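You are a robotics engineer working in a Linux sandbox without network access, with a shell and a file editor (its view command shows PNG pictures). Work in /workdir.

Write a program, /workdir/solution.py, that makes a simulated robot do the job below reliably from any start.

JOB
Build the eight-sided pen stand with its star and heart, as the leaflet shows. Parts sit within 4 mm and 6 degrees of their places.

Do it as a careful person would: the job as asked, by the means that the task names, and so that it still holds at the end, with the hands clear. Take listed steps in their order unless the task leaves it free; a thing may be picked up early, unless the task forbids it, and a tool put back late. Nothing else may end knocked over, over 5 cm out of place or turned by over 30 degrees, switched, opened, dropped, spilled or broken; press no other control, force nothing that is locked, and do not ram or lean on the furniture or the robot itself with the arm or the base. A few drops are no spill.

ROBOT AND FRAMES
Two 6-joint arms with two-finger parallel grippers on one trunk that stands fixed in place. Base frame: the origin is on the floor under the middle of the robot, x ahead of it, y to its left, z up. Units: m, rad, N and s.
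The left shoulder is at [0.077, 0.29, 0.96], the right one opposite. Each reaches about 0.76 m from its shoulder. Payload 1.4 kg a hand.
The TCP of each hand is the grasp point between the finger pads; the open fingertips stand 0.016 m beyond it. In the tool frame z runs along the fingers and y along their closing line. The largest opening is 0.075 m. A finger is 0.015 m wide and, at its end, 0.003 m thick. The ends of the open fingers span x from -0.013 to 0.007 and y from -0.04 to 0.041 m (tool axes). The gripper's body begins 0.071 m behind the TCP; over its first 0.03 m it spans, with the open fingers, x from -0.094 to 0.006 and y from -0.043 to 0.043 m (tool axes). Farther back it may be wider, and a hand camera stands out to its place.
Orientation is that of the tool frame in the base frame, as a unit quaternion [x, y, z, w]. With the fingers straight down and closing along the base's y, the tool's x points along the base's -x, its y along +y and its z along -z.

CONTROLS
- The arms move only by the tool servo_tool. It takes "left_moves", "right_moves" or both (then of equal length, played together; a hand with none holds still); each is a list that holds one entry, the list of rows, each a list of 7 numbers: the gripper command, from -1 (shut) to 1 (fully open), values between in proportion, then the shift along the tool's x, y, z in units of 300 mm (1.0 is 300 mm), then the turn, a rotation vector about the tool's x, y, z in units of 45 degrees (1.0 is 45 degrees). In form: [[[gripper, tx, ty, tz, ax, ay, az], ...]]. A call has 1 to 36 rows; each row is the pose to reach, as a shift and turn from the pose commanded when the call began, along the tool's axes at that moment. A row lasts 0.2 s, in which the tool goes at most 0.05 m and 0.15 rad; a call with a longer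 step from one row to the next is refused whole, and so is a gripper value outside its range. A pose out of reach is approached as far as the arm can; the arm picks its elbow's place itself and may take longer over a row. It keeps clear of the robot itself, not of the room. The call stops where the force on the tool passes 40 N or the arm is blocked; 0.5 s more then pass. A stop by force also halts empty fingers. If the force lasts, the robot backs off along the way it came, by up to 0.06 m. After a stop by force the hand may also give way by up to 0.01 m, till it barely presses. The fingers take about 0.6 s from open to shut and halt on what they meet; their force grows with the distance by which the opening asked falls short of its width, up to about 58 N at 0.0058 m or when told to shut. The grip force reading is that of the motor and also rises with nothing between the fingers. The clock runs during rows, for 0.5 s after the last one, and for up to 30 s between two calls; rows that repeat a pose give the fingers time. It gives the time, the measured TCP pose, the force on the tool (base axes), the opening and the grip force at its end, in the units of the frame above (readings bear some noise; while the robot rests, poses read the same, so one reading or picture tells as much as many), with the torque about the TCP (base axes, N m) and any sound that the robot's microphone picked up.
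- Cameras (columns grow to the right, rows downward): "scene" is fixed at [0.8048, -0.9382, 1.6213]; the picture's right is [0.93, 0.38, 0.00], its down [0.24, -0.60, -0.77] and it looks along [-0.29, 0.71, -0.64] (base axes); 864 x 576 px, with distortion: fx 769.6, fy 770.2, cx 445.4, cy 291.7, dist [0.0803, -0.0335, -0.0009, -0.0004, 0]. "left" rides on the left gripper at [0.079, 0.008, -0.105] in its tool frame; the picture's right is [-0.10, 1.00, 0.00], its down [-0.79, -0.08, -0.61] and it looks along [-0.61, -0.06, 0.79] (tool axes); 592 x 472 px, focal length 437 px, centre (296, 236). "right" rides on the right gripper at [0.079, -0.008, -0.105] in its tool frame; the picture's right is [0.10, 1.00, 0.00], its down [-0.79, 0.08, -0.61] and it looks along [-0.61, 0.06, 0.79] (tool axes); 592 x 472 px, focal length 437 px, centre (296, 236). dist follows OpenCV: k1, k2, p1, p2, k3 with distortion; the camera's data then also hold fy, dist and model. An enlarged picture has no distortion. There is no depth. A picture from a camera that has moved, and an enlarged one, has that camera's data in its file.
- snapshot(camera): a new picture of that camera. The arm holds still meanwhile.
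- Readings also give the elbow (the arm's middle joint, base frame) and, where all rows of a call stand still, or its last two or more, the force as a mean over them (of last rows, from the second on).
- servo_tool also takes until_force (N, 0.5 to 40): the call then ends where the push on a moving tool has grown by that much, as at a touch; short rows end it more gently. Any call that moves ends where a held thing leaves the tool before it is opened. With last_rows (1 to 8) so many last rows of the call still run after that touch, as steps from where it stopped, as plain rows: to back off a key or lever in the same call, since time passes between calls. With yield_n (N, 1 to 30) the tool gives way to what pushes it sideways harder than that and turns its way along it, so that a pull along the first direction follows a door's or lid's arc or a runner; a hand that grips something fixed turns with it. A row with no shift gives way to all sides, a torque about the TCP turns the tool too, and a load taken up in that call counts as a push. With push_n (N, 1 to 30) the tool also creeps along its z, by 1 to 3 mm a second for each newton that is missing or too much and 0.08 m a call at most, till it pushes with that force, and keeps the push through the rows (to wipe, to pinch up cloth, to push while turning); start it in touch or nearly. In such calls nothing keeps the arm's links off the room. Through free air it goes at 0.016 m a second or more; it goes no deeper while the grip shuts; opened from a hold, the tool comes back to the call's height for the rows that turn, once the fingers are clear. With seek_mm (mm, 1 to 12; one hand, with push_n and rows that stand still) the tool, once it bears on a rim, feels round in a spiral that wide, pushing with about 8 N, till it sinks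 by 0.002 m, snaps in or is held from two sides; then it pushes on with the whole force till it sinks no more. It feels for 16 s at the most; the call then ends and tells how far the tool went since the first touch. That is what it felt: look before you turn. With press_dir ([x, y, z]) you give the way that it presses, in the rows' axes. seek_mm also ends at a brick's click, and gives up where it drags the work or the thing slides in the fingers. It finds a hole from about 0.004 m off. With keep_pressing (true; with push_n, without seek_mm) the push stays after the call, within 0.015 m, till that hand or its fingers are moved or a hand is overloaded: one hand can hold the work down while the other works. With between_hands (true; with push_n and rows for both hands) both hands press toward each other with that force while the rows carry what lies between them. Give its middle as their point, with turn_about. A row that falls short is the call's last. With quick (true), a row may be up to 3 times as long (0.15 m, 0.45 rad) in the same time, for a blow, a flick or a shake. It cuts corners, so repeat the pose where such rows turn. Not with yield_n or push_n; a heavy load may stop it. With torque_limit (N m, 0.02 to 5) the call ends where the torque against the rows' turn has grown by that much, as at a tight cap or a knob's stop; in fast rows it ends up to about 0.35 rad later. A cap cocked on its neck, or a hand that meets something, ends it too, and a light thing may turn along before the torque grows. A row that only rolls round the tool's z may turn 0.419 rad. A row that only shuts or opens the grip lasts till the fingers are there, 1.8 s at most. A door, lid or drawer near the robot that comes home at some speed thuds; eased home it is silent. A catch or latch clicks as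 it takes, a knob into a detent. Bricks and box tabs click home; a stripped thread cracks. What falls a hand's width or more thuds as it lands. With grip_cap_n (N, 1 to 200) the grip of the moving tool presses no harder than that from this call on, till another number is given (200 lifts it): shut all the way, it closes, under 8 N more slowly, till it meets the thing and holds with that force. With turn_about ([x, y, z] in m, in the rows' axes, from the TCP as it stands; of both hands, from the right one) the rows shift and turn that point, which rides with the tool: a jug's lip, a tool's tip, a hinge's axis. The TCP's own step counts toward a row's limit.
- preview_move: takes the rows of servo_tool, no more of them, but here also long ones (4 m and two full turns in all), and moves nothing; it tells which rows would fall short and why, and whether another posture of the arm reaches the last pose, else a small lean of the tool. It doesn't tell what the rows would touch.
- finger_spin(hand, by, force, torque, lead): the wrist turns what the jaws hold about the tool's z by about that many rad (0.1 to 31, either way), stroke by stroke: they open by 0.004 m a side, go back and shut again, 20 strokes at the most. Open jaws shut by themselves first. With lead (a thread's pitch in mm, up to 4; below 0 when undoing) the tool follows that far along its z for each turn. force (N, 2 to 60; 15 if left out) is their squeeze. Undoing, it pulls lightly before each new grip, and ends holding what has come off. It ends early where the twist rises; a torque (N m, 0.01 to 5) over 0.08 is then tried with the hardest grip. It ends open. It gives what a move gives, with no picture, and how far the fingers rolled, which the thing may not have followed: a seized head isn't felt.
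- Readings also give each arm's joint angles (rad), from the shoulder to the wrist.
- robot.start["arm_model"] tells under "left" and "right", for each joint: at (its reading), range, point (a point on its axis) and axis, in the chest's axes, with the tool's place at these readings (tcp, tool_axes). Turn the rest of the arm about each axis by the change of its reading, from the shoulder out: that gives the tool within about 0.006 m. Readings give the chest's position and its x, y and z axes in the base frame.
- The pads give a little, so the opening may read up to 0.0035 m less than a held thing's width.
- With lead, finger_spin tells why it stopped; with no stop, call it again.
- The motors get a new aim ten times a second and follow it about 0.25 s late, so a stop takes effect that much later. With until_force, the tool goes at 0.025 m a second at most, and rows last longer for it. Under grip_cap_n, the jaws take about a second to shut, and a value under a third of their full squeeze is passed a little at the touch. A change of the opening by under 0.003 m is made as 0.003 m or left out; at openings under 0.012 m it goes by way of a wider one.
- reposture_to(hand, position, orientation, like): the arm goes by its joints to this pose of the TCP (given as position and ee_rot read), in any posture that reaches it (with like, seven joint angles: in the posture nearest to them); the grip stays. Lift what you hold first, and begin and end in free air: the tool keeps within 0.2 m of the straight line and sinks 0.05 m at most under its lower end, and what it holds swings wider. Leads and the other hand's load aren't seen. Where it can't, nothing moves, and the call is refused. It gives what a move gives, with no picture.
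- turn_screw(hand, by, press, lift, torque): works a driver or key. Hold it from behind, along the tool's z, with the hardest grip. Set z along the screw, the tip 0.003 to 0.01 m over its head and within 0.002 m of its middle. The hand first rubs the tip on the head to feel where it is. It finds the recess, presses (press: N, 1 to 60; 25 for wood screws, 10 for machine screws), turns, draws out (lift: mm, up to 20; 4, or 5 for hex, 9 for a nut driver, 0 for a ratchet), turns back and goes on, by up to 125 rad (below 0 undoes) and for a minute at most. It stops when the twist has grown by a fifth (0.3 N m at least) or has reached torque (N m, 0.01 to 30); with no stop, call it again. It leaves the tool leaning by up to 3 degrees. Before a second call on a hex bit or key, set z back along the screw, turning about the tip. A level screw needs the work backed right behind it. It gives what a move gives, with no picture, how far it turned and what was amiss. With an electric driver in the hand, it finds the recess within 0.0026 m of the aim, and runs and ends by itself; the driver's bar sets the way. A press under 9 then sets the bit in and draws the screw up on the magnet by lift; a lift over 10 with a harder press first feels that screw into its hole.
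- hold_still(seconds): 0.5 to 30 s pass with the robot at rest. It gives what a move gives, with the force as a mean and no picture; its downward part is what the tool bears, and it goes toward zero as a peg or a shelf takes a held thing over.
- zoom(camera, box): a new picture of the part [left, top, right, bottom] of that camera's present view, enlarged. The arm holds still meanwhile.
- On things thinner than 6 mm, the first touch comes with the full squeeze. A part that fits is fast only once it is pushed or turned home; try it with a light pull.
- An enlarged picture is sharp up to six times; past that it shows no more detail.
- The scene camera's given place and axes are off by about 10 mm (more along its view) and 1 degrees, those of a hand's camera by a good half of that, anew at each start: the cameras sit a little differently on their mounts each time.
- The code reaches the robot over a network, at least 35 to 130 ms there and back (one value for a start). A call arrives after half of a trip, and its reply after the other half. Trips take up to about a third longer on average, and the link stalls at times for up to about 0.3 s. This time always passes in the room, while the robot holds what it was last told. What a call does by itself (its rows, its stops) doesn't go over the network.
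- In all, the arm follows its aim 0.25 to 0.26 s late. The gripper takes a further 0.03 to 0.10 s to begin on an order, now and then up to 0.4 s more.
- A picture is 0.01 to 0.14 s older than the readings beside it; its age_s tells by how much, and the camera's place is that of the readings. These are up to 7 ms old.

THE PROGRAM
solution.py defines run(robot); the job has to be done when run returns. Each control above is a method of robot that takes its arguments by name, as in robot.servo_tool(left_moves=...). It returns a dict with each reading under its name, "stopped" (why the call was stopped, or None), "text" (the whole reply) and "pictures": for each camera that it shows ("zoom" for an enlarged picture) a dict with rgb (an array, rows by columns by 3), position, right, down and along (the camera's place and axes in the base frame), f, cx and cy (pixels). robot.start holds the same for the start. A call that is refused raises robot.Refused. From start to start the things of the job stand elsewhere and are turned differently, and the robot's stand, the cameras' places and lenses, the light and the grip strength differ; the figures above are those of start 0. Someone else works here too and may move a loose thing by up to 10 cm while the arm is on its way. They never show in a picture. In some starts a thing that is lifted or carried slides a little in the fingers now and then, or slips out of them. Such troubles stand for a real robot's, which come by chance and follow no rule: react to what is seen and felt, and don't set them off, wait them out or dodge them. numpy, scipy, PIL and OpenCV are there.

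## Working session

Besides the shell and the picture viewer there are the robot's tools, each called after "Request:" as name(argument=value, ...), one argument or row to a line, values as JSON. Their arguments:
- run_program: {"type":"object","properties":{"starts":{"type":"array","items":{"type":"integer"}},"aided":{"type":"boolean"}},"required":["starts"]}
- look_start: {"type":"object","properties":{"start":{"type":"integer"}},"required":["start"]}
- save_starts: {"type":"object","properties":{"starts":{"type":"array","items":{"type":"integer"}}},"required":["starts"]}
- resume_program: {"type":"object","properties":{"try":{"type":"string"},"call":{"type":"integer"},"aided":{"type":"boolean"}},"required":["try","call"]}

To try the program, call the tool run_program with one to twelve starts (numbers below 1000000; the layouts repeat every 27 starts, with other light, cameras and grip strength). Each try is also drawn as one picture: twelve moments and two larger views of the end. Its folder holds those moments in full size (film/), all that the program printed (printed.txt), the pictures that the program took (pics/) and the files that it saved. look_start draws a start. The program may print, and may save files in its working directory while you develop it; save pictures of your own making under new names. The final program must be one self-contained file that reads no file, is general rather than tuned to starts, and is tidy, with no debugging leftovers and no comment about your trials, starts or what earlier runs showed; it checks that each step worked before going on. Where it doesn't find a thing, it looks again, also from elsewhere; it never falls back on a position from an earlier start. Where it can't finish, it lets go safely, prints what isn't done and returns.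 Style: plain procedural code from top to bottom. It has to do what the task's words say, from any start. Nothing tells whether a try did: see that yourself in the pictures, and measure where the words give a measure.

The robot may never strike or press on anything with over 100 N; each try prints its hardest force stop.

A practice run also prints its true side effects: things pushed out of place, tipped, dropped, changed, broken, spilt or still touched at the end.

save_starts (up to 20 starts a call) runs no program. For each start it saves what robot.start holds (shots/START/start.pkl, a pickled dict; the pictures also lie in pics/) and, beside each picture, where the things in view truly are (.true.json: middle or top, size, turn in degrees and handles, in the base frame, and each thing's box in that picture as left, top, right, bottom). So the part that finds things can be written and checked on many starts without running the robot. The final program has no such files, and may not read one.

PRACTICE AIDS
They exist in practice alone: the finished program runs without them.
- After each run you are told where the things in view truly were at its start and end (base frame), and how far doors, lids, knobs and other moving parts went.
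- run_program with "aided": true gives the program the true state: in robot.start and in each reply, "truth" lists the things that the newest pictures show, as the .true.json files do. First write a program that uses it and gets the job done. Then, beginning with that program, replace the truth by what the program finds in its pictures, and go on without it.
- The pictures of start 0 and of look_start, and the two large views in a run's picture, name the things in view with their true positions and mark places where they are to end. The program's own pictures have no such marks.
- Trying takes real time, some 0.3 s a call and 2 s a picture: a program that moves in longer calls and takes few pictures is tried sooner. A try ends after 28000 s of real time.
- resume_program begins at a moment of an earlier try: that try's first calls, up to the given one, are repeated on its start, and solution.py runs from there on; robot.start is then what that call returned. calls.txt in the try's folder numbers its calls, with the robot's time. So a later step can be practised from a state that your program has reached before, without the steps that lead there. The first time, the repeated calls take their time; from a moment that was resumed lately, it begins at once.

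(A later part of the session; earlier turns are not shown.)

View /workdir/runs/062_start308/film.png

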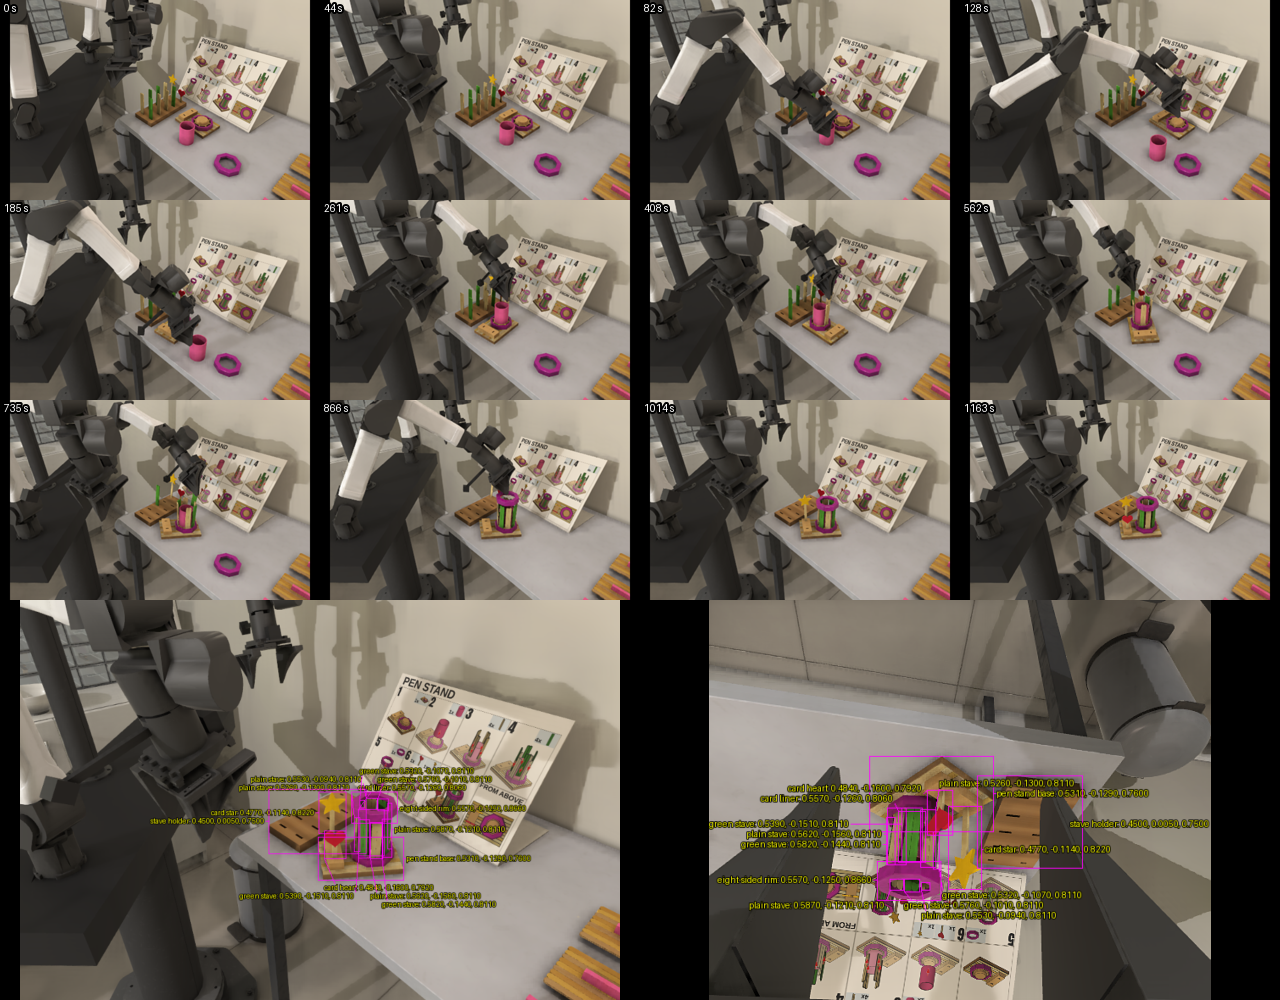

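```bash
cd /workdir && sed -n 1400,1917p solution.py
```

```text
    pinch("right", name, grasp, wide, width, force)
    relative = inv(job.poses["base"]) @ tool("right")
    job.arms["right"].aim = joints("right")
    play("right", [joints_for("right", lifted(frame @ relative, 1.5 * MM))[0] for frame in path + path[-1:]])
    displace(group_of("base"), path[-1] @ inv(job.poses["base"]))
    if name != "base" and refit("base", 0.02):
        step_through("right", job.poses["base"] @ relative)
    here = tool("right")
    grip("right", min(wide, width + 0.014) if name != "base" else wide)
    step_through("right", lifted(here, 0.02), raised("right", here, 0.05, 0), pace=0.006)


def bring_base(block):
    """Gets the base to its place beside the holder, turned as asked, with no loose part where it has to turn."""
    if "liner" in loose_parts() and not job.arms["right"].load:
        stand_up()
    for _ in range(7):
        locate("base")
        goal = work_pose(block)
        far, turned = gap_between(job.poses["base"], goal)
        if far < 0.015 and turned < 7 * DEG:
            return
        park("left")
        for name in loose_parts():
            locate(name)
        path = plan_slide(goal)
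        choice, count = plan_stroke(path)
        blocking = [name for name in loose_parts() if in_the_way(name, path) or (name == "liner" and count < min(len(path), 5))]
        if job.arms["right"].load or blocking:
            set_aside(job.arms["right"].load or blocking[0], path + work_sweep())
        elif choice is None:
            raise Stuck("the right hand gets no hold on the base")
        else:
            slide_base(choice, path[:count])
            park("right")
    raise Stuck("the base does not get to its place")


# ---------------------------------------------------------------- taking up a stick that has fallen
# Lying, it can be held only by its edges. So the right hand takes it up and passes it to the left one.

LYING = turn(y=90 * DEG) @ turn(z=90 * DEG)
TIP = np.array([5.5, 0, 15.5]) * MM
EDGE_OPENING = 0.036


def likeness(view, things, others):
    """How closely the outline of things that lie about here can be laid on a view."""
    things = moved(fit([view], things, others, reaches_for(0), [2 * MM] * 3 + [2 * DEG] * 3)[0], things)
    outline, scale = outline_of(view, things, others), view["f"] / distance_to(view, things)
    if not len(outline[0]):
        return 0
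    offsets, weights = find_edges(view, outline, max(1.5 * MM * scale, 1.5))
    return ((weights > 0.1) * np.exp(-(offsets / scale / (0.5 * MM)) ** 2) - 0.33).sum()


def match_fallen(views, kind, middle, others):
    """Fits a stick to the views, near this pose of its middle at the table's level or above. Gives its pose, or None."""
    centre, tries = shift(z=middle_of(kind)), []
    for along, (level, slope) in product((0, -0.04, 0.04), ((2, 0), (12, 0), (22, 0), (14, 14), (14, -14))):
        spot = on_level(views[0], project(views[0], carry(middle, (0, 0, along))), TABLE + level * MM)
        pivot = pose(spot, middle[:3, :3]) @ turn(x=slope * DEG)
        part = [(kind, pivot @ inv(centre))]
        flat = level < 5
        spread = [6 * MM, 1e-6, 6 * MM, 1e-5, 8 * DEG, 1e-5] if flat else [6 * MM] * 3 + [8 * DEG] * 3
        motion, share = fit(views, part, others, reaches_for(0.02), spread, pivot)
        if flat or points_of(moved(motion, part))[:, 2].min() > TABLE - 3 * MM:
            tries.append((agreement(views, moved(motion, part), others), share, motion @ pivot))
    merit, share, middle = max(tries, key=lambda entry: entry[0])
    ends = [middle @ turn(y=end) @ inv(centre) for end in (0, np.pi)]
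    frame = max(ends, key=lambda end: sum(likeness(view, [(kind, end)], others) for view in views))
    inner = carry(frame, points_of([(kind, np.eye(4))]) * (0.5, 0, 0.95))
    stands_out = max(gain(view, inner, [(kind, frame)] + others, others) for view in views) > 0.2
    return frame if share > 0.55 and merit > 40 and stands_out else None


def find_fallen(name):
    """Searches for a stick that lies on the table or on something low. Gives whether it is found."""
    kind = job.kinds[name]
    others, lying = things_of(standing(name)), lifted(LYING, TABLE + 2 * MM)
    for camera in outlooks():
        guesses = [motion @ lying for motion in search(look(camera), [(kind, lying)], others, KEY_COLOUR[kind], 2 * np.pi)]
        for guess in [guess for guess in guesses if room_at(points_of([(kind, guess)])).max() > 0][:3]:
            cameras = sorted(job.lenses, key=lambda other: other != camera)
            views = stand_views(cameras, points_of([(kind, guess)]), 0.015, things_of(standing("base", name)))
            frame = match_fallen(views, kind, guess @ shift(z=middle_of(kind)), others)
            if frame is not None:
                job.poses[name] = frame
                job.stands_in.pop(name, None)
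                return True
    return False


def edge_grasps(hand, name, skew):
    """Free grasps on a lying stick's edges with the fingertips on the ground, the best first. Each as (tool pose, hold, opening).

    In one with a skew (degrees), the stick turns as the fingers shut. Those like one that has missed are left out.
    """
    frame, wide, found = job.poses[name], EDGE_OPENING + 0.3 * MM * skew, []
    body = np.array([point for point in hand_points(wide) if point[2] < -0.03])
    for along in np.arange(12, STICKS[job.kinds[name]][0] - 25 * (name not in STAVES), 12) * MM:
        spot = frame @ shift(0, -1.5 * MM, along) @ inv(LYING)
        for turned, way, tilt in product({skew, -skew}, (0, np.pi), range(0, 55, 6)):
            square = hand_pose((0, 0, 0), way, tilt * DEG) @ pose(-TIP)
            grasp = spot @ turn(z=turned * DEG) @ square
            if not misses_like(grasp) and in_reach(hand, [grasp, lifted(grasp, 0.03)]) and clear_of_leaflet(carry(grasp, body)):
                gap = min(clearances(hand, [lifted(grasp, height * MM) for height in (5, 20, 40)], wide, [name]).min(),
                          gaps_to(carry(grasp, body), things_of(standing(name))).min() - 3 * MM)
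                cost = abs(tilt - 24) / 30 + abs(along - 0.045) / 0.05 - min(gap, 0.005) / 0.002
                if gap > 2 * MM:
                    found.append((cost, grasp, inv(spot @ square) @ frame, wide))
    return [entry[1:] for entry in sorted(found, key=lambda entry: entry[0])]


def take_by_edges(hand, name, grasp, hold, wide):
    """Comes down till the fingertips touch the ground beside a lying stick, shuts them and lifts it."""
    arm = job.arms[hand]
    job.misses.append(grasp)
    grip(hand, wide)
    travel(hand, raised(hand, grasp, 0.05, 0))
    settle(hand, lifted(grasp, 0.015))
    step_through(hand, lifted(grasp, -4 * MM), pace=0.002)
    if abs(grip(hand, 0, 30) - 2 * STICKS[job.kinds[name]][1] * MM) > 4 * MM:
        raise Stuck(f"the {hand} hand missed the {job.kinds[name]} part")
    job.misses.clear()
    arm.load, arm.hold = name, hold
    step_through(hand, lifted(grasp, 0.02), raised(hand, grasp, 0.05, 0), pace=0.005)


def lay_down(hand):
    """Lays the stick in a hand as flat as it can on a free spot that suits the right hand."""
    arm = job.arms[hand]
    stick, choices = hull_points([(job.kinds[arm.load], arm.hold)]), []
    for x, y, swing, tilt in product(np.arange(0.3, 0.7, 0.025), np.arange(-0.3, 0.3, 0.025), range(-60, 61, 20), range(0, 61, 8)):
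        spot = np.array([x, y, TABLE])
        if room_at(spot) > 0.02:
            goal = hand_pose(spot, bearing(hand, spot) + swing * DEG, tilt * DEG)
            heights = carry(goal, np.vstack([stick, TIP]))[:, 2]
            cost = (abs(np.hypot(*(spot - shoulder("right"))[:2]) - 0.48) + 3 * np.ptp(heights)
                    + 0.1 * abs(wrap(heading_of(goal) - bearing("right", spot), np.pi)))
            choices.append((cost, lifted(goal, TABLE - heights.min())))

    def suits(goal):
        below = carry(goal, stick) * (1, 1, 0) + (TABLE + 6 * MM) * UP
        room = min(room_at(below).min(), gaps_to(below, things_of(standing())).min())
        return (in_reach(hand, [goal, lifted(goal, 0.03)]) and room > 0.018
                and clearances(hand, [lifted(goal, 0.012)], EDGE_OPENING)[0] > 0.008)

    goal = next(filter(suits, (goal for _, goal in sorted(choices, key=lambda entry: entry[0]))), None)
    if goal is None:
        raise Stuck(f"there is no free place for the {job.kinds[arm.load]} part")
    travel(hand, raised(hand, goal, 0.04, 0))
    step_through(hand, lifted(goal, 0.015), goal)
    let_go(hand, EDGE_OPENING, goal @ arm.hold)
    park(hand)


def plan_pass(right_hold, left_hold):
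    """Poses of both tools at which a stick can go from the right hand to the left one; None if there are none."""
    body, best, best_merit = hand_points(EDGE_OPENING), None, 0.01
    for flip in (0, np.pi):
        relative = right_hold @ turn(z=flip) @ inv(left_hold)
        left_body = np.vstack([carry(relative @ shift(z=-back), body) for back in (0, 0.02, 0.04, 0.1)])
        between_wrists = np.linalg.norm(carry(relative, -TCP_FROM_WRIST) + TCP_FROM_WRIST)
        if cKDTree(body).query(left_body)[0].min() < 0.02 or between_wrists < 0.15:
            continue
        for x, y, swing, tilt, roll in product((0.36, 0.44), (-0.06, 0.04), range(-40, 41, 20),
                                               range(0, 91, 15), range(-90, 91, 20)):
            spot = np.array([x, y, 0.98])
            right = hand_pose(spot, bearing("right", spot) + swing * DEG, tilt * DEG) @ turn(z=roll * DEG)
            merit = min(joints_for("left", right @ relative @ shift(z=-back))[1] for back in (0, 0.1))
            if merit > best_merit:
                merit = min(merit, joints_for("right", right)[1], joints_for("right", right @ shift(z=-0.04))[1])
            if merit > best_merit and gaps_to(carry(right, np.r_[body, left_body]), things_of(standing())).min() > 0.02:
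                best, best_merit = (right, right @ relative), merit
    return best


def pass_over(name, right, left):
    """Passes the stick from the right hand to the left one, with the tools at these poses."""
    left_on_stick = inv(right @ job.arms["right"].hold) @ left
    travel("right", right)
    settle("right", right)
    measure_load("right", 8 * MM, needed=False)
    left = load_pose("right") @ left_on_stick
    grip("left", EDGE_OPENING)
    travel("left", left @ shift(z=-0.1))
    settle("left", left @ shift(z=-0.03))
    step_through("left", left)
    if abs(grip("left", 0) - GRIPS[job.kinds[name]][1] * MM) > 2 * MM:
        grip("left", EDGE_OPENING)
        step_through("left", left @ shift(z=-0.1), pace=0.006)
        raise Stuck(f"the left hand missed the {job.kinds[name]} part")
    job.arms["right"].load, job.arms["left"].load, job.arms["left"].hold = None, name, job.holds[name]
    grip("right", EDGE_OPENING)
    step_through("right", right @ shift(z=-0.04), pace=0.005)
    park("right")


def take_up(name):
    """Gets a stick that was found lying back into the left hand. Where it lies awkwardly, it is first laid down better."""
    for _ in range(3):
        park("left")
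        for grasp, hold, wide in edge_grasps("right", name, 0)[:10]:
            meeting = plan_pass(hold, job.holds[name])
            if meeting:
                take_by_edges("right", name, grasp, hold, wide)
                return pass_over(name, *meeting)
        hand, choice = next(((hand, choice) for skew in (0, 20, 35, 48) for hand in ("right", "left")
                             for choice in edge_grasps(hand, name, skew)), (None, None))
        if hand is None:
            break
        take_by_edges(hand, name, *choice)
        lay_down(hand)
        if not find_fallen(name):
            break
    raise Stuck(f"the fallen {job.kinds[name]} part cannot be taken up")


def fetch(names, spot):
    """Gets one of these sticks into the left hand. One that the hand went for before comes first, and may have fallen."""
    begun = [name for name in names if name in job.holds]
    if job.arms["left"].load:
        return
    if begun and find_fallen(begun[0]):
        take_up(begun[0])
    elif begun and begun[0] not in job.stands_in:
        raise Stuck(f"the {job.kinds[begun[0]]} part is lost")
    else:
        pick("left", begun or names, spot)


# ---------------------------------------------------------------- the leaflet's steps

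MOUTH, SEAT_DEPTH, RIM_SEAT = 29.6 * MM, 16 * MM, 117 * MM
SLOTS = dict(star=shift(-78 * MM, 24 * MM, MOUTH), heart=shift(-78 * MM, -24 * MM, MOUTH))
SIDE_STEPS = (-0.4, -0.4, -1.4, 0.6, -0.4, -2.4, 1.6, -1.4, 0.6)


def pocket(angle):
    """The mouth of the pocket that lies in this direction (degrees) from the ring's middle, in the base's axes."""
    return turn(z=angle * DEG) @ shift(32.05 * MM, 0, MOUTH) @ turn(z=90 * DEG)


def target(hand, seat):
    """A place on the base, turned to suit the way that the hand holds its load."""
    arm = job.arms[hand]
    return facing(hand, arm.load, arm.hold, job.poses["base"] @ seat)


def offset_from(hand, seat):
    """Where the load is from a place on the base, in mm."""
    return (inv(target(hand, seat)) @ load_pose(hand))[:3, 3] / MM


def slouch(name, seat):
    """Measures a part that was let go in its seat. Gives its pose, and how far (m) its middle lies from its place."""
    hand = "left" if job.kinds[name] in STICKS else "right"
    spread = [1 * MM, 1 * MM, 2 * MM, 3 * DEG, 3 * DEG, 1 * DEG] if hand == "left" else [4 * MM] * 3 + [3 * DEG] * 3
    seen = measure(hand, name, seat, 6 * MM, spread, seat)
    if seen is None:
        return None, np.inf
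    middle = shift(z=middle_of(job.kinds[name]))
    return seen, gap_between(seen @ middle, seat @ middle)[0] + max(lean_of(seen) - 5 * DEG, 0)


def centre_load(hand, seat):
    """Stands the load straight on the floor of its seat. Gives whether it is in that seat."""
    arm = job.arms[hand]
    for number, within_mm in enumerate((1.2, 1.2, 2, 2.5, 2.5)):
        hidden = not measure_load(hand, 2 * MM, needed=False)
        foot = offset_from(hand, seat)
        top = inv(target(hand, seat)) @ load_pose(hand) @ shift(z=carry(inv(arm.hold), PAD)[2])
        if hidden or number == 4 or np.hypot(*foot[:2]) > 3.5 or (np.hypot(*top[:2, 3]) < within_mm * MM and foot[2] < 1.5):
            return np.hypot(*foot[:2]) <= 3.5 and foot[2] < 8.5
        nudge(hand, tool_for(hand, lifted(target(hand, seat), -0.5 * MM)))


def seat_load(hand, seat, width):
    """Lets go of the load in its seat and makes sure that it stays there. Gives False if it is not in the seat yet.

    An ornament or a rim that sags to one side as the fingers open is taken and straightened again.
    The fingers first follow an ornament that leans along them, so that they get the same hold on it as before.
    """
    arm = job.arms[hand]
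    name, hold = arm.load, arm.hold
    for again in (True, True, False):
        if not centre_load(hand, seat):
            return False
        if name not in (*SLOTS, "rim") or not again:
            break
        grip(hand, width)
        place = target(hand, seat)
        seen, far = slouch(name, place)
        if far < 2 * MM:
            break
        if name in SLOTS and seen is not None and abs(rotvec(inv(place) @ seen)[1]) > 1.5 * DEG:
            leaning = place @ turn(y=rotvec(inv(place) @ seen)[1])
            nudge(hand, leaning @ inv(hold))
            arm.hold = inv(tool(hand)) @ leaning
        grip(hand, 0, GRIPS[name][2])
        measure_load(hand, 8 * MM)
    job.stands_in[name] = "base"
    let_go(hand, width, target(hand, seat))
    seen, far = slouch(name, job.poses[name])
    if seen is None:
        raise Stuck(f"the {job.kinds[name]} part is lost")
    if far > 3.9 * MM:
        job.poses[name] = seen
        raise Stuck(f"the {job.kinds[name]} part sits crooked")
    job.fitted.add(name)
    return True


def stave_outside(rim):
    """Whether one of the staves looks more like standing outside the rim than inside it."""
    views = stand_views(["scene", "left"], points_of([("rim", rim)]), 2 * MM, things_of(standing("base")) + [("rim", rim)])
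    top = np.array([(x, 0, z) for x in range(-6, 7, 2) for z in range(100, 111, 2)]) * MM
    inside = [(("plain", "green")[k % 2], job.poses["base"] @ lifted(pocket(45 * k), -SEAT_DEPTH)) for k in range(8)]
    for kind, frame in inside:
        leaning = frame @ turn(x=5 * DEG)
        others = [("rim", rim)] + things_of(["liner"]) + [stave for stave in inside if stave[1] is not frame]
        points = np.r_[carry(frame, top), carry(leaning, top)]
        if sum(gain(view, points, [(kind, leaning)] + others, [(kind, frame)] + others) for view in views) > 0.29:
            return True
    return False


def lower_onto(seat, free):
    """Lowers the right hand's load onto a seat, from the height (mm) at which it is free of it.

    The rim goes down a little off the middle, so that the fingertip in it passes inside the staves' tops,
    and by other amounts if it lands on them.
    """
    name = job.arms["right"].load
    off_finger = carry(inv(job.arms["right"].hold), PAD) * (-1, -1, 0) * (name == "rim")

    def at(height, sway=np.eye(4)):
        return tool_for("right", lifted(target("right", seat), height * MM) @ sway)

    park("left")
    travel("right", raised("right", at(free), 0.03, 0))
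    measure_load("right", 8 * MM)
    for share in (0.1, 0.1, 0.04, 0.1, 0.04, 0.0):
        aside = pose(share * off_finger)
        settle("right", at(free + 9))
        measure_load("right", 3 * MM)
        if np.hypot(*offset_from("right", seat)[:2]) > 2.5:
            continue
        if name == "rim":
            sways = wobble()
            step_through("right", at(free + 7, sways[0]), at(free - 3, sways[0]))
            play("right", [joints_for("right", at(free - 3, sway))[0] for sway in sways])
            step_through("right", at(free - 3, aside), pace=0.002)
        step_through("right", at(free - 6, aside), pace=0.002)
        if offset_from("right", seat)[2] > free - 2:
            settle("right", at(free - 6, aside), tries=1)
        if offset_from("right", seat)[2] < free - 2:
            step_through("right", at(1, aside), at(-2), pace=0.002)
            measure_load("right", 3 * MM)
            down = offset_from("right", seat)[2] < 3 and not (name == "rim" and stave_outside(load_pose("right")))
            if down and seat_load("right", seat, GRIPS[name][0] * MM):
                return
        step_through("right", lifted(tool("right"), 0.012))
    raise Stuck(f"the {name} does not go down on its seat")


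def insert(mouth, way):
    """Puts the foot of the left hand's load into a narrow hole, coming from one side of it (way).

    The part leans, lands with the low corner of its foot in the hole, and is pushed on till the rest follows.
    It leans to that side as well, so that the fingertips pass the tops of its neighbours.
    """
    _, half_width, lean, side_lean, release = STICKS[job.kinds[job.arms["left"].load]]
    signs = np.array([np.sign(lean), way, 1])

    def at(x, y, z, leaning):
        low_corner = half_width * np.sin(leaning * abs(lean) * DEG)
        return tool_for("left", target("left", mouth) @ pose(signs * (x, y, z + low_corner) * MM)
                        @ turn(-way * np.sqrt(leaning) * side_lean * DEG, leaning * lean * DEG, 0))

    def foot():
        return signs * offset_from("left", mouth)

    park("right")
    travel("left", raised("left", at(-3, 32, 0, 1), 0.026, 0))
    step_through("left", at(-3, 22, 20, 1))
    measure_load("left", 8 * MM)
    for side in SIDE_STEPS:
        step_through("left", at(-3, side + 7, 13, 1), pace=0.005)
        for _ in range(3):
            nudge("left", at(-3, side, 8, 1))
            measure_load("left", 3 * MM, needed=False)
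            if abs(foot()[0] + 3) < 2.5 and abs(foot()[1] - side) < 0.8:
                break
        nudge("left", at(-2.5, side, -3, 1))
        for push in (1.5, 4.5, 7.5):
            if foot()[0] < 0.5 and foot()[2] > -3:
                step_through("left", at(push, side, -5, 0.9), pace=0.001)
        if foot()[2] > -3:
            step_through("left", at(1, side, -8, 0.6), pace=0.002)
        if foot()[2] < -2.5:
            step_through("left", at(0, 0, -10, 0.2), at(0, 0, -17, 0))
            if foot()[2] < -6.5 and seat_load("left", lifted(mouth, -SEAT_DEPTH), release * MM):
                return
            step_through("left", lifted(tool("left"), (2 - foot()[2]) * MM))
        step_through("left", at(-3, side, 10, 1), pace=0.004)
    raise Stuck(f"the {job.kinds[job.arms['left'].load]} part does not go into its hole")


def place_base():
    """Brings the base beside the holder, at the nearer of the two turns for the plain staves."""
    locate("base")
    job.turns = sorted(PLAIN_TURNS, key=lambda block: gap_between(job.poses["base"], work_pose(block))[1]) + GREEN_TURNS
    bring_base(job.turns[0])


def fit_ring(name, block, height, free):
    """Puts the liner or the rim on, by way of a better place on the table if it can't be taken where it is."""
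    park("left")
    bring_base(job.turns[block])
    seat = job.poses["base"] @ shift(z=height)
    if not job.arms["right"].load:
        locate(name)
        if choose_grasp("right", name, seat) is None:
            set_aside(name, [job.poses["base"]])
        pick("right", [name], seat)
    lower_onto(shift(z=height), free)
    park("right")


def fit_stave(number):
    """Turns the base so that the next pocket suits the left hand, and sets a stave of that pocket's colour in it."""
    block, outward = job.turns[number // 2], (1, -1)[number % 2]
    kind = "plain" if block in PLAIN_TURNS else "green"
    mouth = pocket(90 * outward - block - 180)
    bring_base(block)
    names = [name for name in STAVES if job.kinds[name] == kind and name not in job.fitted]
    fetch(names, job.poses["base"] @ lifted(mouth, -SEAT_DEPTH))
    insert(mouth, outward)


def fit_ornament(name):
    locate("base")
    fetch([name], job.poses["base"] @ lifted(SLOTS[name], -SEAT_DEPTH))
    insert(SLOTS[name], -1)


def check_star():
    """Sets the star anew if it was pushed crooked while the heart went in."""
    if "star" in job.fitted:
        park("left")
        locate("base")
        if slouch("star", job.poses["star"])[1] < 3.9 * MM:
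            return
        job.fitted.remove("star")
    fit_ornament("star")


STEPS = [("find the parts", survey, ()),
         ("bring the base into reach", place_base, ()),
         ("put on the liner", fit_ring, ("liner", 0, MOUTH, 12)),
         *[(f"set stave {number + 1}", fit_stave, (number,)) for number in range(8)],
         ("put on the rim", fit_ring, ("rim", -1, RIM_SEAT, 11)),
         ("set the star", fit_ornament, ("star",)),
         ("set the heart", fit_ornament, ("heart",)),
         ("make sure that the star still stands straight", check_star, ())]


def regroup():
    """After a mishap: draws the hands back, and lays down a stick that is held by its edges."""
    for hand, arm in job.arms.items():
        if arm.load and opening(hand) < 0.4 * GRIPS[job.kinds[arm.load]][1] * MM:
            arm.load = None
        if not arm.load and arm.grip == -1:
            grip(hand, min(opening(hand) + 0.02, FULL_OPENING))
    for hand, arm in sorted(job.arms.items(), key=lambda entry: entry[1].load is not None):
        here = tool(hand)
        if here[2, 3] < 0.95:
            step_through(hand, raised(hand, here, 0.025, 0), raised(hand, here, 0.05, 0), pace=0.006)
        park(hand)
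    for hand, arm in job.arms.items():
        if arm.load and arm.load not in RADIUS and opening(hand) > 7 * MM:
            lay_down(hand)


def finish():
    """Leaves both hands empty and clear."""
    regroup()
    for hand, arm in job.arms.items():
        if arm.load in RADIUS:
            set_aside(arm.load, [job.poses["base"]])
        elif arm.load:
            lay_down(hand)


def attempt(step, arguments):
    """Does a step, and again after a mishap. Gives whether it is done."""
    for number in range(8):
        try:
            if number:
                regroup()
            step(*arguments)
            return True
        except (Stuck, job.robot.Refused, ValueError) as trouble:
            print("Trouble:", trouble)
    return False


def run(robot):
    begin(robot)
    not_done = []
    for task, step, arguments in STEPS:
        if not_done or not attempt(step, arguments):
            not_done.append(task)
    if not attempt(finish, ()):
        not_done.append("draw the hands clear")
    print("Not done: " + "; ".join(not_done) if not_done else "The pen stand is built.")
```

```bash
cd /workdir; cat dev/build.py; cat dev/harness.py
```

```text
# build.py [dev [FROM_CHECKPOINT|-] [UPTO] [extra files]]
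import sys,glob
parts=[open(f).read() for f in sorted(glob.glob('/workdir/src/[a-y]_*.py'))]
a=sys.argv[1:]
if a:
    src=None
    if len(a)>1 and a[1]!='-':
        run,step=a[1].split(':'); src=glob.glob("/workdir/runs/%s*/ck_*_s%s.pkl"%(run,step))[0]; print(src)
    parts+=['\nFROM=%r\nUPTO=%s\n'%(src,a[2] if len(a)>2 else 99),open('/workdir/dev/harness.py').read()]+[open(f).read() for f in a[3:]]
open('/workdir/solution.py','w').write(''.join(parts))
compile(''.join(parts),'solution.py','exec')


# ======== dev harness
import pickle, time, sys, traceback
np.set_printoptions(precision=1,suppress=True,linewidth=200)
DEV=SimpleNamespace(calls=0,n=0,t0=time.time(),truth=[],views=[],out=open('log.txt','w'),pics=False,last_truth='')
def say(*a):
    print('#%d'%DEV.calls,*a,file=DEV.out,flush=True)
def shout(*a): say(*a); print('#%d'%DEV.calls,*a)
_call=call
def call(control,**a):
    r=_call(control,**a); DEV.calls+=1; DEV.last=r
    if r.get('truth'):
        t=r['truth']; t=t.get('things',t) if isinstance(t,dict) else t
        DEV.truth=t
    if r.get('stopped'): shout('STOP',r['stopped'][:150])
    elif 'out of reach' in r.get('text',''): shout('OUT OF REACH')
    for line in r.get('text','').split('\n'):
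        if 'sound' in line or 'hear' in line.split(':')[0]: say('SOUND',line[:150])
    return r
def pstr(F): return '(%.1f %.1f %.1f | %.1f %.1f %.1f)'%(*(F[:3,3]*1000),*(rotvec(F)/DEG))
def overlay(view,things,others=[],reach=2):
    im=np.clip(view['rgb'][...,::-1]*170,0,255).astype(np.uint8)
    if not things: return im
    o=outline_of(view,things,others)
    if len(o[0])==0: return im
    f,w=find_edges(view,o,reach)
    for u,ww in zip(project(view,o[0]),w):
        cv2.circle(im,tuple((u*16).astype(int)),14,(0,255,0) if ww>0.1 else (255,0,0),-1,cv2.LINE_AA,4)
    return im
def show(tag,view,things=[],others=[]):
    DEV.n+=1; cv2.imwrite('v%04d_%d_%s.jpg'%(DEV.calls,DEV.n,tag),overlay(view,things,others))
def checkpoint(tag):
    d={k:v for k,v in vars(job).items() if k not in('robot','reading')}
    pickle.dump(d,open('ck_%d_%s.pkl'%(DEV.calls,tag),'wb'))
def restore(robot,path):
    vars(job).update(pickle.load(open(path,'rb'))); job.robot=robot; job.reading=robot.start; vars(job).setdefault('holds',{}); vars(job).setdefault('misses',[])
    DEV.calls=int(path.split('ck_')[-1].split('_')[0])
    if 'left_position' not in job.reading: call('hold_still',seconds=0.5)
def force(hand): return np.array(job.reading[hand+'_ft_force'])
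def around(name,before=None,after=None):
    f=globals()[name]
    def g(*a,**k):
        b=before(*a,**k) if before else None
        try: r=f(*a,**k)
        except Stuck:
            if after: after('STUCK',b,*a,**k)
            raise
        if after: after(r,b,*a,**k)
        return r
    globals()[name]=g
_look=look
def look(*a,**k):
    v=_look(*a,**k); v['n']=DEV.calls; v['name']=a[0]; DEV.views=DEV.views[-3:]+[v]; return v
_fit=fit
def fit(*a,**k):
    r=_fit(*a,**k); DEV.shares=getattr(DEV,'shares',[])[-3:]+[r[1]]; return r
_best_fit=best_fit; DEV.dump=[]
NAMES=dict(plain='plain stave',green='green stave',star='card star',heart='card heart',liner='card liner',rim='eight-sided rim')
def true_error(kind,F):
    base=[t for t in DEV.truth if t['name']=='pen stand base']; same=[t for t in DEV.truth if t['name']==NAMES[kind]]
    if not base or not same: return None
    B=pose(base[0]['centre'])@turn(z=base[0]['yaw']*DEG)@shift(0.026,0,-base[0]['size'][2]/2)
    mid=carry(F,(0,0,np.ptp(points_of([(kind,np.eye(4))],1)[:,2])/2))
    return min((carry(job.poses['base']@inv(B),t['centre']) for t in same),key=lambda p:np.linalg.norm(p-mid)),mid
def best_fit(*a,**k):
    keep=DEV.shares[-2:]; first=_fit(a[0],a[1],a[2],reaches_for(2.5*a[3]),a[4],a[5]); r=_best_fit(*a,**k); DEV.shares=keep+[r[1]]
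    kind,F=a[1][0]; e=true_error(kind,r[0]@F); DEV.err=(F[:3,:3].T@(e[1]-e[0])/MM) if e else None
    DEV.dump.append(dict(n=DEV.calls,step=DEV.step,views=[(v['n'],v['name'],v['camera'].copy()) for v in a[0]],args=a[1:],true=e and e[0],result=r))
    if r[1]!=first[1]: say('    restart %.2f -> %.2f'%(first[1],r[1]),pstr(inv(first[0]@F)@r[0]@F))
    return r
def _ml(r,b,hand,doubt,**k):
    r={True:'',False:'HIDDEN'}.get(r,r)
    a=job.arms[hand]; T=tool(hand)
    say('  measure',r or '',np.array(DEV.shares[-3:])*100,'change',pstr(inv(T@b[0])@load_pose(hand)),'err',DEV.err,'at',pstr(inv(target(hand,getattr(DEV,'seat',np.eye(4))))@load_pose(hand)))
    if DEV.pics or r:
        for v in DEV.views[-2:]: show('m',v,[(job.kinds[a.load],load_pose(hand))]+things_of(['base']),things_of(standing('base')))
around('measure_load',lambda hand,doubt,**k:(job.arms[hand].hold.copy(),job.poses['base'].copy()),_ml)
def _me(r,b,hand,name,frame,doubt,*a):
    if name==job.arms[hand].load and job.arms[hand].grip==-1: return
    say('  confirm',name,np.array(DEV.shares[-3:])*100,pstr(inv(frame)@r) if isinstance(r,np.ndarray) else r,'err',DEV.err)
    if not isinstance(r,np.ndarray) or DEV.shares[-1]<0.5:
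        for v in DEV.views[-2:]: show('c',v,[(job.kinds[name],r if isinstance(r,np.ndarray) else frame)],things_of(standing(name)))
around('measure',None,_me)
def _rf(r,b,name,*a):
    say('  refit',name,r,'%.2f'%DEV.shares[-1],pstr(inv(b)@job.poses[name]))
    if not r or DEV.shares[-1]<0.6: show('refit',DEV.views[-1],things_of(group_of(name)),things_of(standing(*group_of(name))))
around('refit',lambda name,*a:job.poses[name].copy(),_rf)
around('find',None,lambda r,b,name,*a:say('  find',name,r))
around('pinch',None,lambda r,b,hand,name,grasp,*a:say('  pinch',name,r or '','tilt %.0f off %.0f'%(np.arccos(-grasp[2,2])/DEG,wrap(heading_of(grasp)-bearing(hand,grasp[:3,3]))/DEG),'width',opening(hand),pstr(inv(grasp)@tool(hand))))
around('insert',lambda m,o:setattr(DEV,'seat',m))
around('lower_onto',lambda m,o:setattr(DEV,'seat',m))
around('offset_from',None,lambda r,b,hand,seat:say('    offset',r,'F',force(hand)))
around('set_aside',lambda n,p:say('ASIDE',n))
around('slide_base',lambda c,p:say('SLIDE',c[0],len(p)),lambda r,b,c,p:say('  slid',pstr(inv(p[-1])@job.poses['base'])))
around('sight',None,lambda r,b,*a:say('  sight',r,'%.2f'%DEV.shares[-1]))
around('stave_outside',None,lambda r,b,*a:say('  outside',r))
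def _ff(r,b,name):
    F=job.poses[name]; same=[t for t in DEV.truth if t['name']==NAMES[job.kinds[name]]]; mid=carry(F,(0,0,middle_of(job.kinds[name])))
    t=min(same,key=lambda t:np.linalg.norm(t['centre']-mid)) if same else None
    say('  fallen',name,r,mid*1000,F[:3,2]*100,'up %.2f'%F[2,1],t and (t['centre'],t['yaw'],t['tilt']))
    if r:
        for v in DEV.views[-3:]: show('f',v,things_of([name]),things_of(standing(name)))
around('find_fallen',None,_ff)
around('take_by_edges',None,lambda r,b,hand,name,grasp,hold,wide:say('  edges',hand,r or '','tilt %.0f'%(np.arccos(-grasp[2,2])/DEG),'width',opening(hand),pstr(inv(hold))))
around('lay_down',None,lambda r,b,hand:say('  laid',hand,r or ''))
around('pass_over',None,lambda r,b,name,R,L:say('  passed',r or '',opening('left'),joints_for('right',R),joints_for('left',L)))
around('regroup',lambda:say('REGROUP'))
_print=print
def print(*a,**k):
    if a and a[0]=='Trouble:': 
        say('TROUBLE',*a[1:]); same=str(a[1])==getattr(DEV,'trouble','') or 'forced' in str(a[1]); DEV.trouble=str(a[1]); a=('#%d'%DEV.calls,)+a
        if same: return
    _print(*a,**k)
DEV.log=[]
def _sd(r,b,hand,c,**o):
    a=job.arms[hand]; DEV.log.append(dict(n=DEV.calls,hand=hand,by=[f.name for f in traceback.extract_stack()][-7:-2],aim=a.aim.copy(),sag=a.sag.copy(),sent=a.sent.copy(),q=joints(hand),q0=b,path=np.array(c),F=force(hand),load=a.load))
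around('send',lambda hand,c,**o:joints(hand),_sd)
def tell_truth():
    T=DEV.truth
    base=[t for t in T if t['name']=='pen stand base']
    if not base: return
    B=pose(base[0]['centre'])@turn(z=base[0]['yaw']*DEG)@shift(0.026,0,-base[0]['size'][2]/2)
    out=[]
    for t in T:
        p=carry(inv(B),t['centre'])*1000
        if t is not base[0] and np.hypot(*p[:2])<90: out.append('%s r%.0f a%.0f z%.0f t%d'%(t['name'].split()[0][:2]+t['name'].split()[-1][:2],np.hypot(*p[:2]),np.arctan2(p[1],p[0])/DEG,(t['foot_top_z'][0]-TABLE)*1000,t['tilt']))
    DEV.last_truth=', '.join(out); say('TRUTH',DEV.last_truth)
def verdict():
    if not DEV.truth: return ''
    bad=[]; items=[x for x in DEV.last_truth.split(", ") if x]
    for it in items:
        n,r,a,z,t=it.split(); r,a,z,t=(float(x[1:]) for x in (r,a,z,t)); p=r*np.array([np.cos(a*DEG),np.sin(a*DEG)])
        want,zz={'cali':((0,0),30),'eiri':((0,0),117),'cast':((-78,24),14),'cahe':((-78,-24),14)}.get(n,(None,14))
        if want is None: b=round((a-45*(n=='grst'))/90)*90+45*(n=='grst'); want=31.5*np.array([np.cos(b*DEG),np.sin(b*DEG)])
        if np.linalg.norm(p-want)>2.5 or abs(z-zz)>1 or t>2: bad.append(it)
    return '%d parts; off: %s'%(len(items),bad)
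def run(robot):
    first=0
    if FROM: restore(robot,FROM); first=int(FROM.split('_')[-1][1:-4])
    else: begin(robot)
    for number in range(first,min(UPTO,len(STEPS))):
        aim,step,arguments=STEPS[number]
        DEV.step=number; checkpoint('s%d'%number); say('=====',number,aim,'%.0fs'%(time.time()-DEV.t0))
        try:
            if not attempt(step,arguments): shout('GAVE UP',aim); break
        except Exception: shout('CRASH',traceback.format_exc()[-300:]); break
        if DEV.truth: tell_truth()
    else: checkpoint('s%d'%(number+1))
    attempt(finish,()); look('scene',points_of(things_of(group_of('base'))),0.03) if 'base' in job.poses else 0; tell_truth()
    shout('FINAL',verdict())
    pickle.dump(DEV.dump,open('dump.pkl','wb')); pickle.dump(DEV.log,open('log.pkl','wb')); shout('end %.0fs'%(time.time()-DEV.t0))
```

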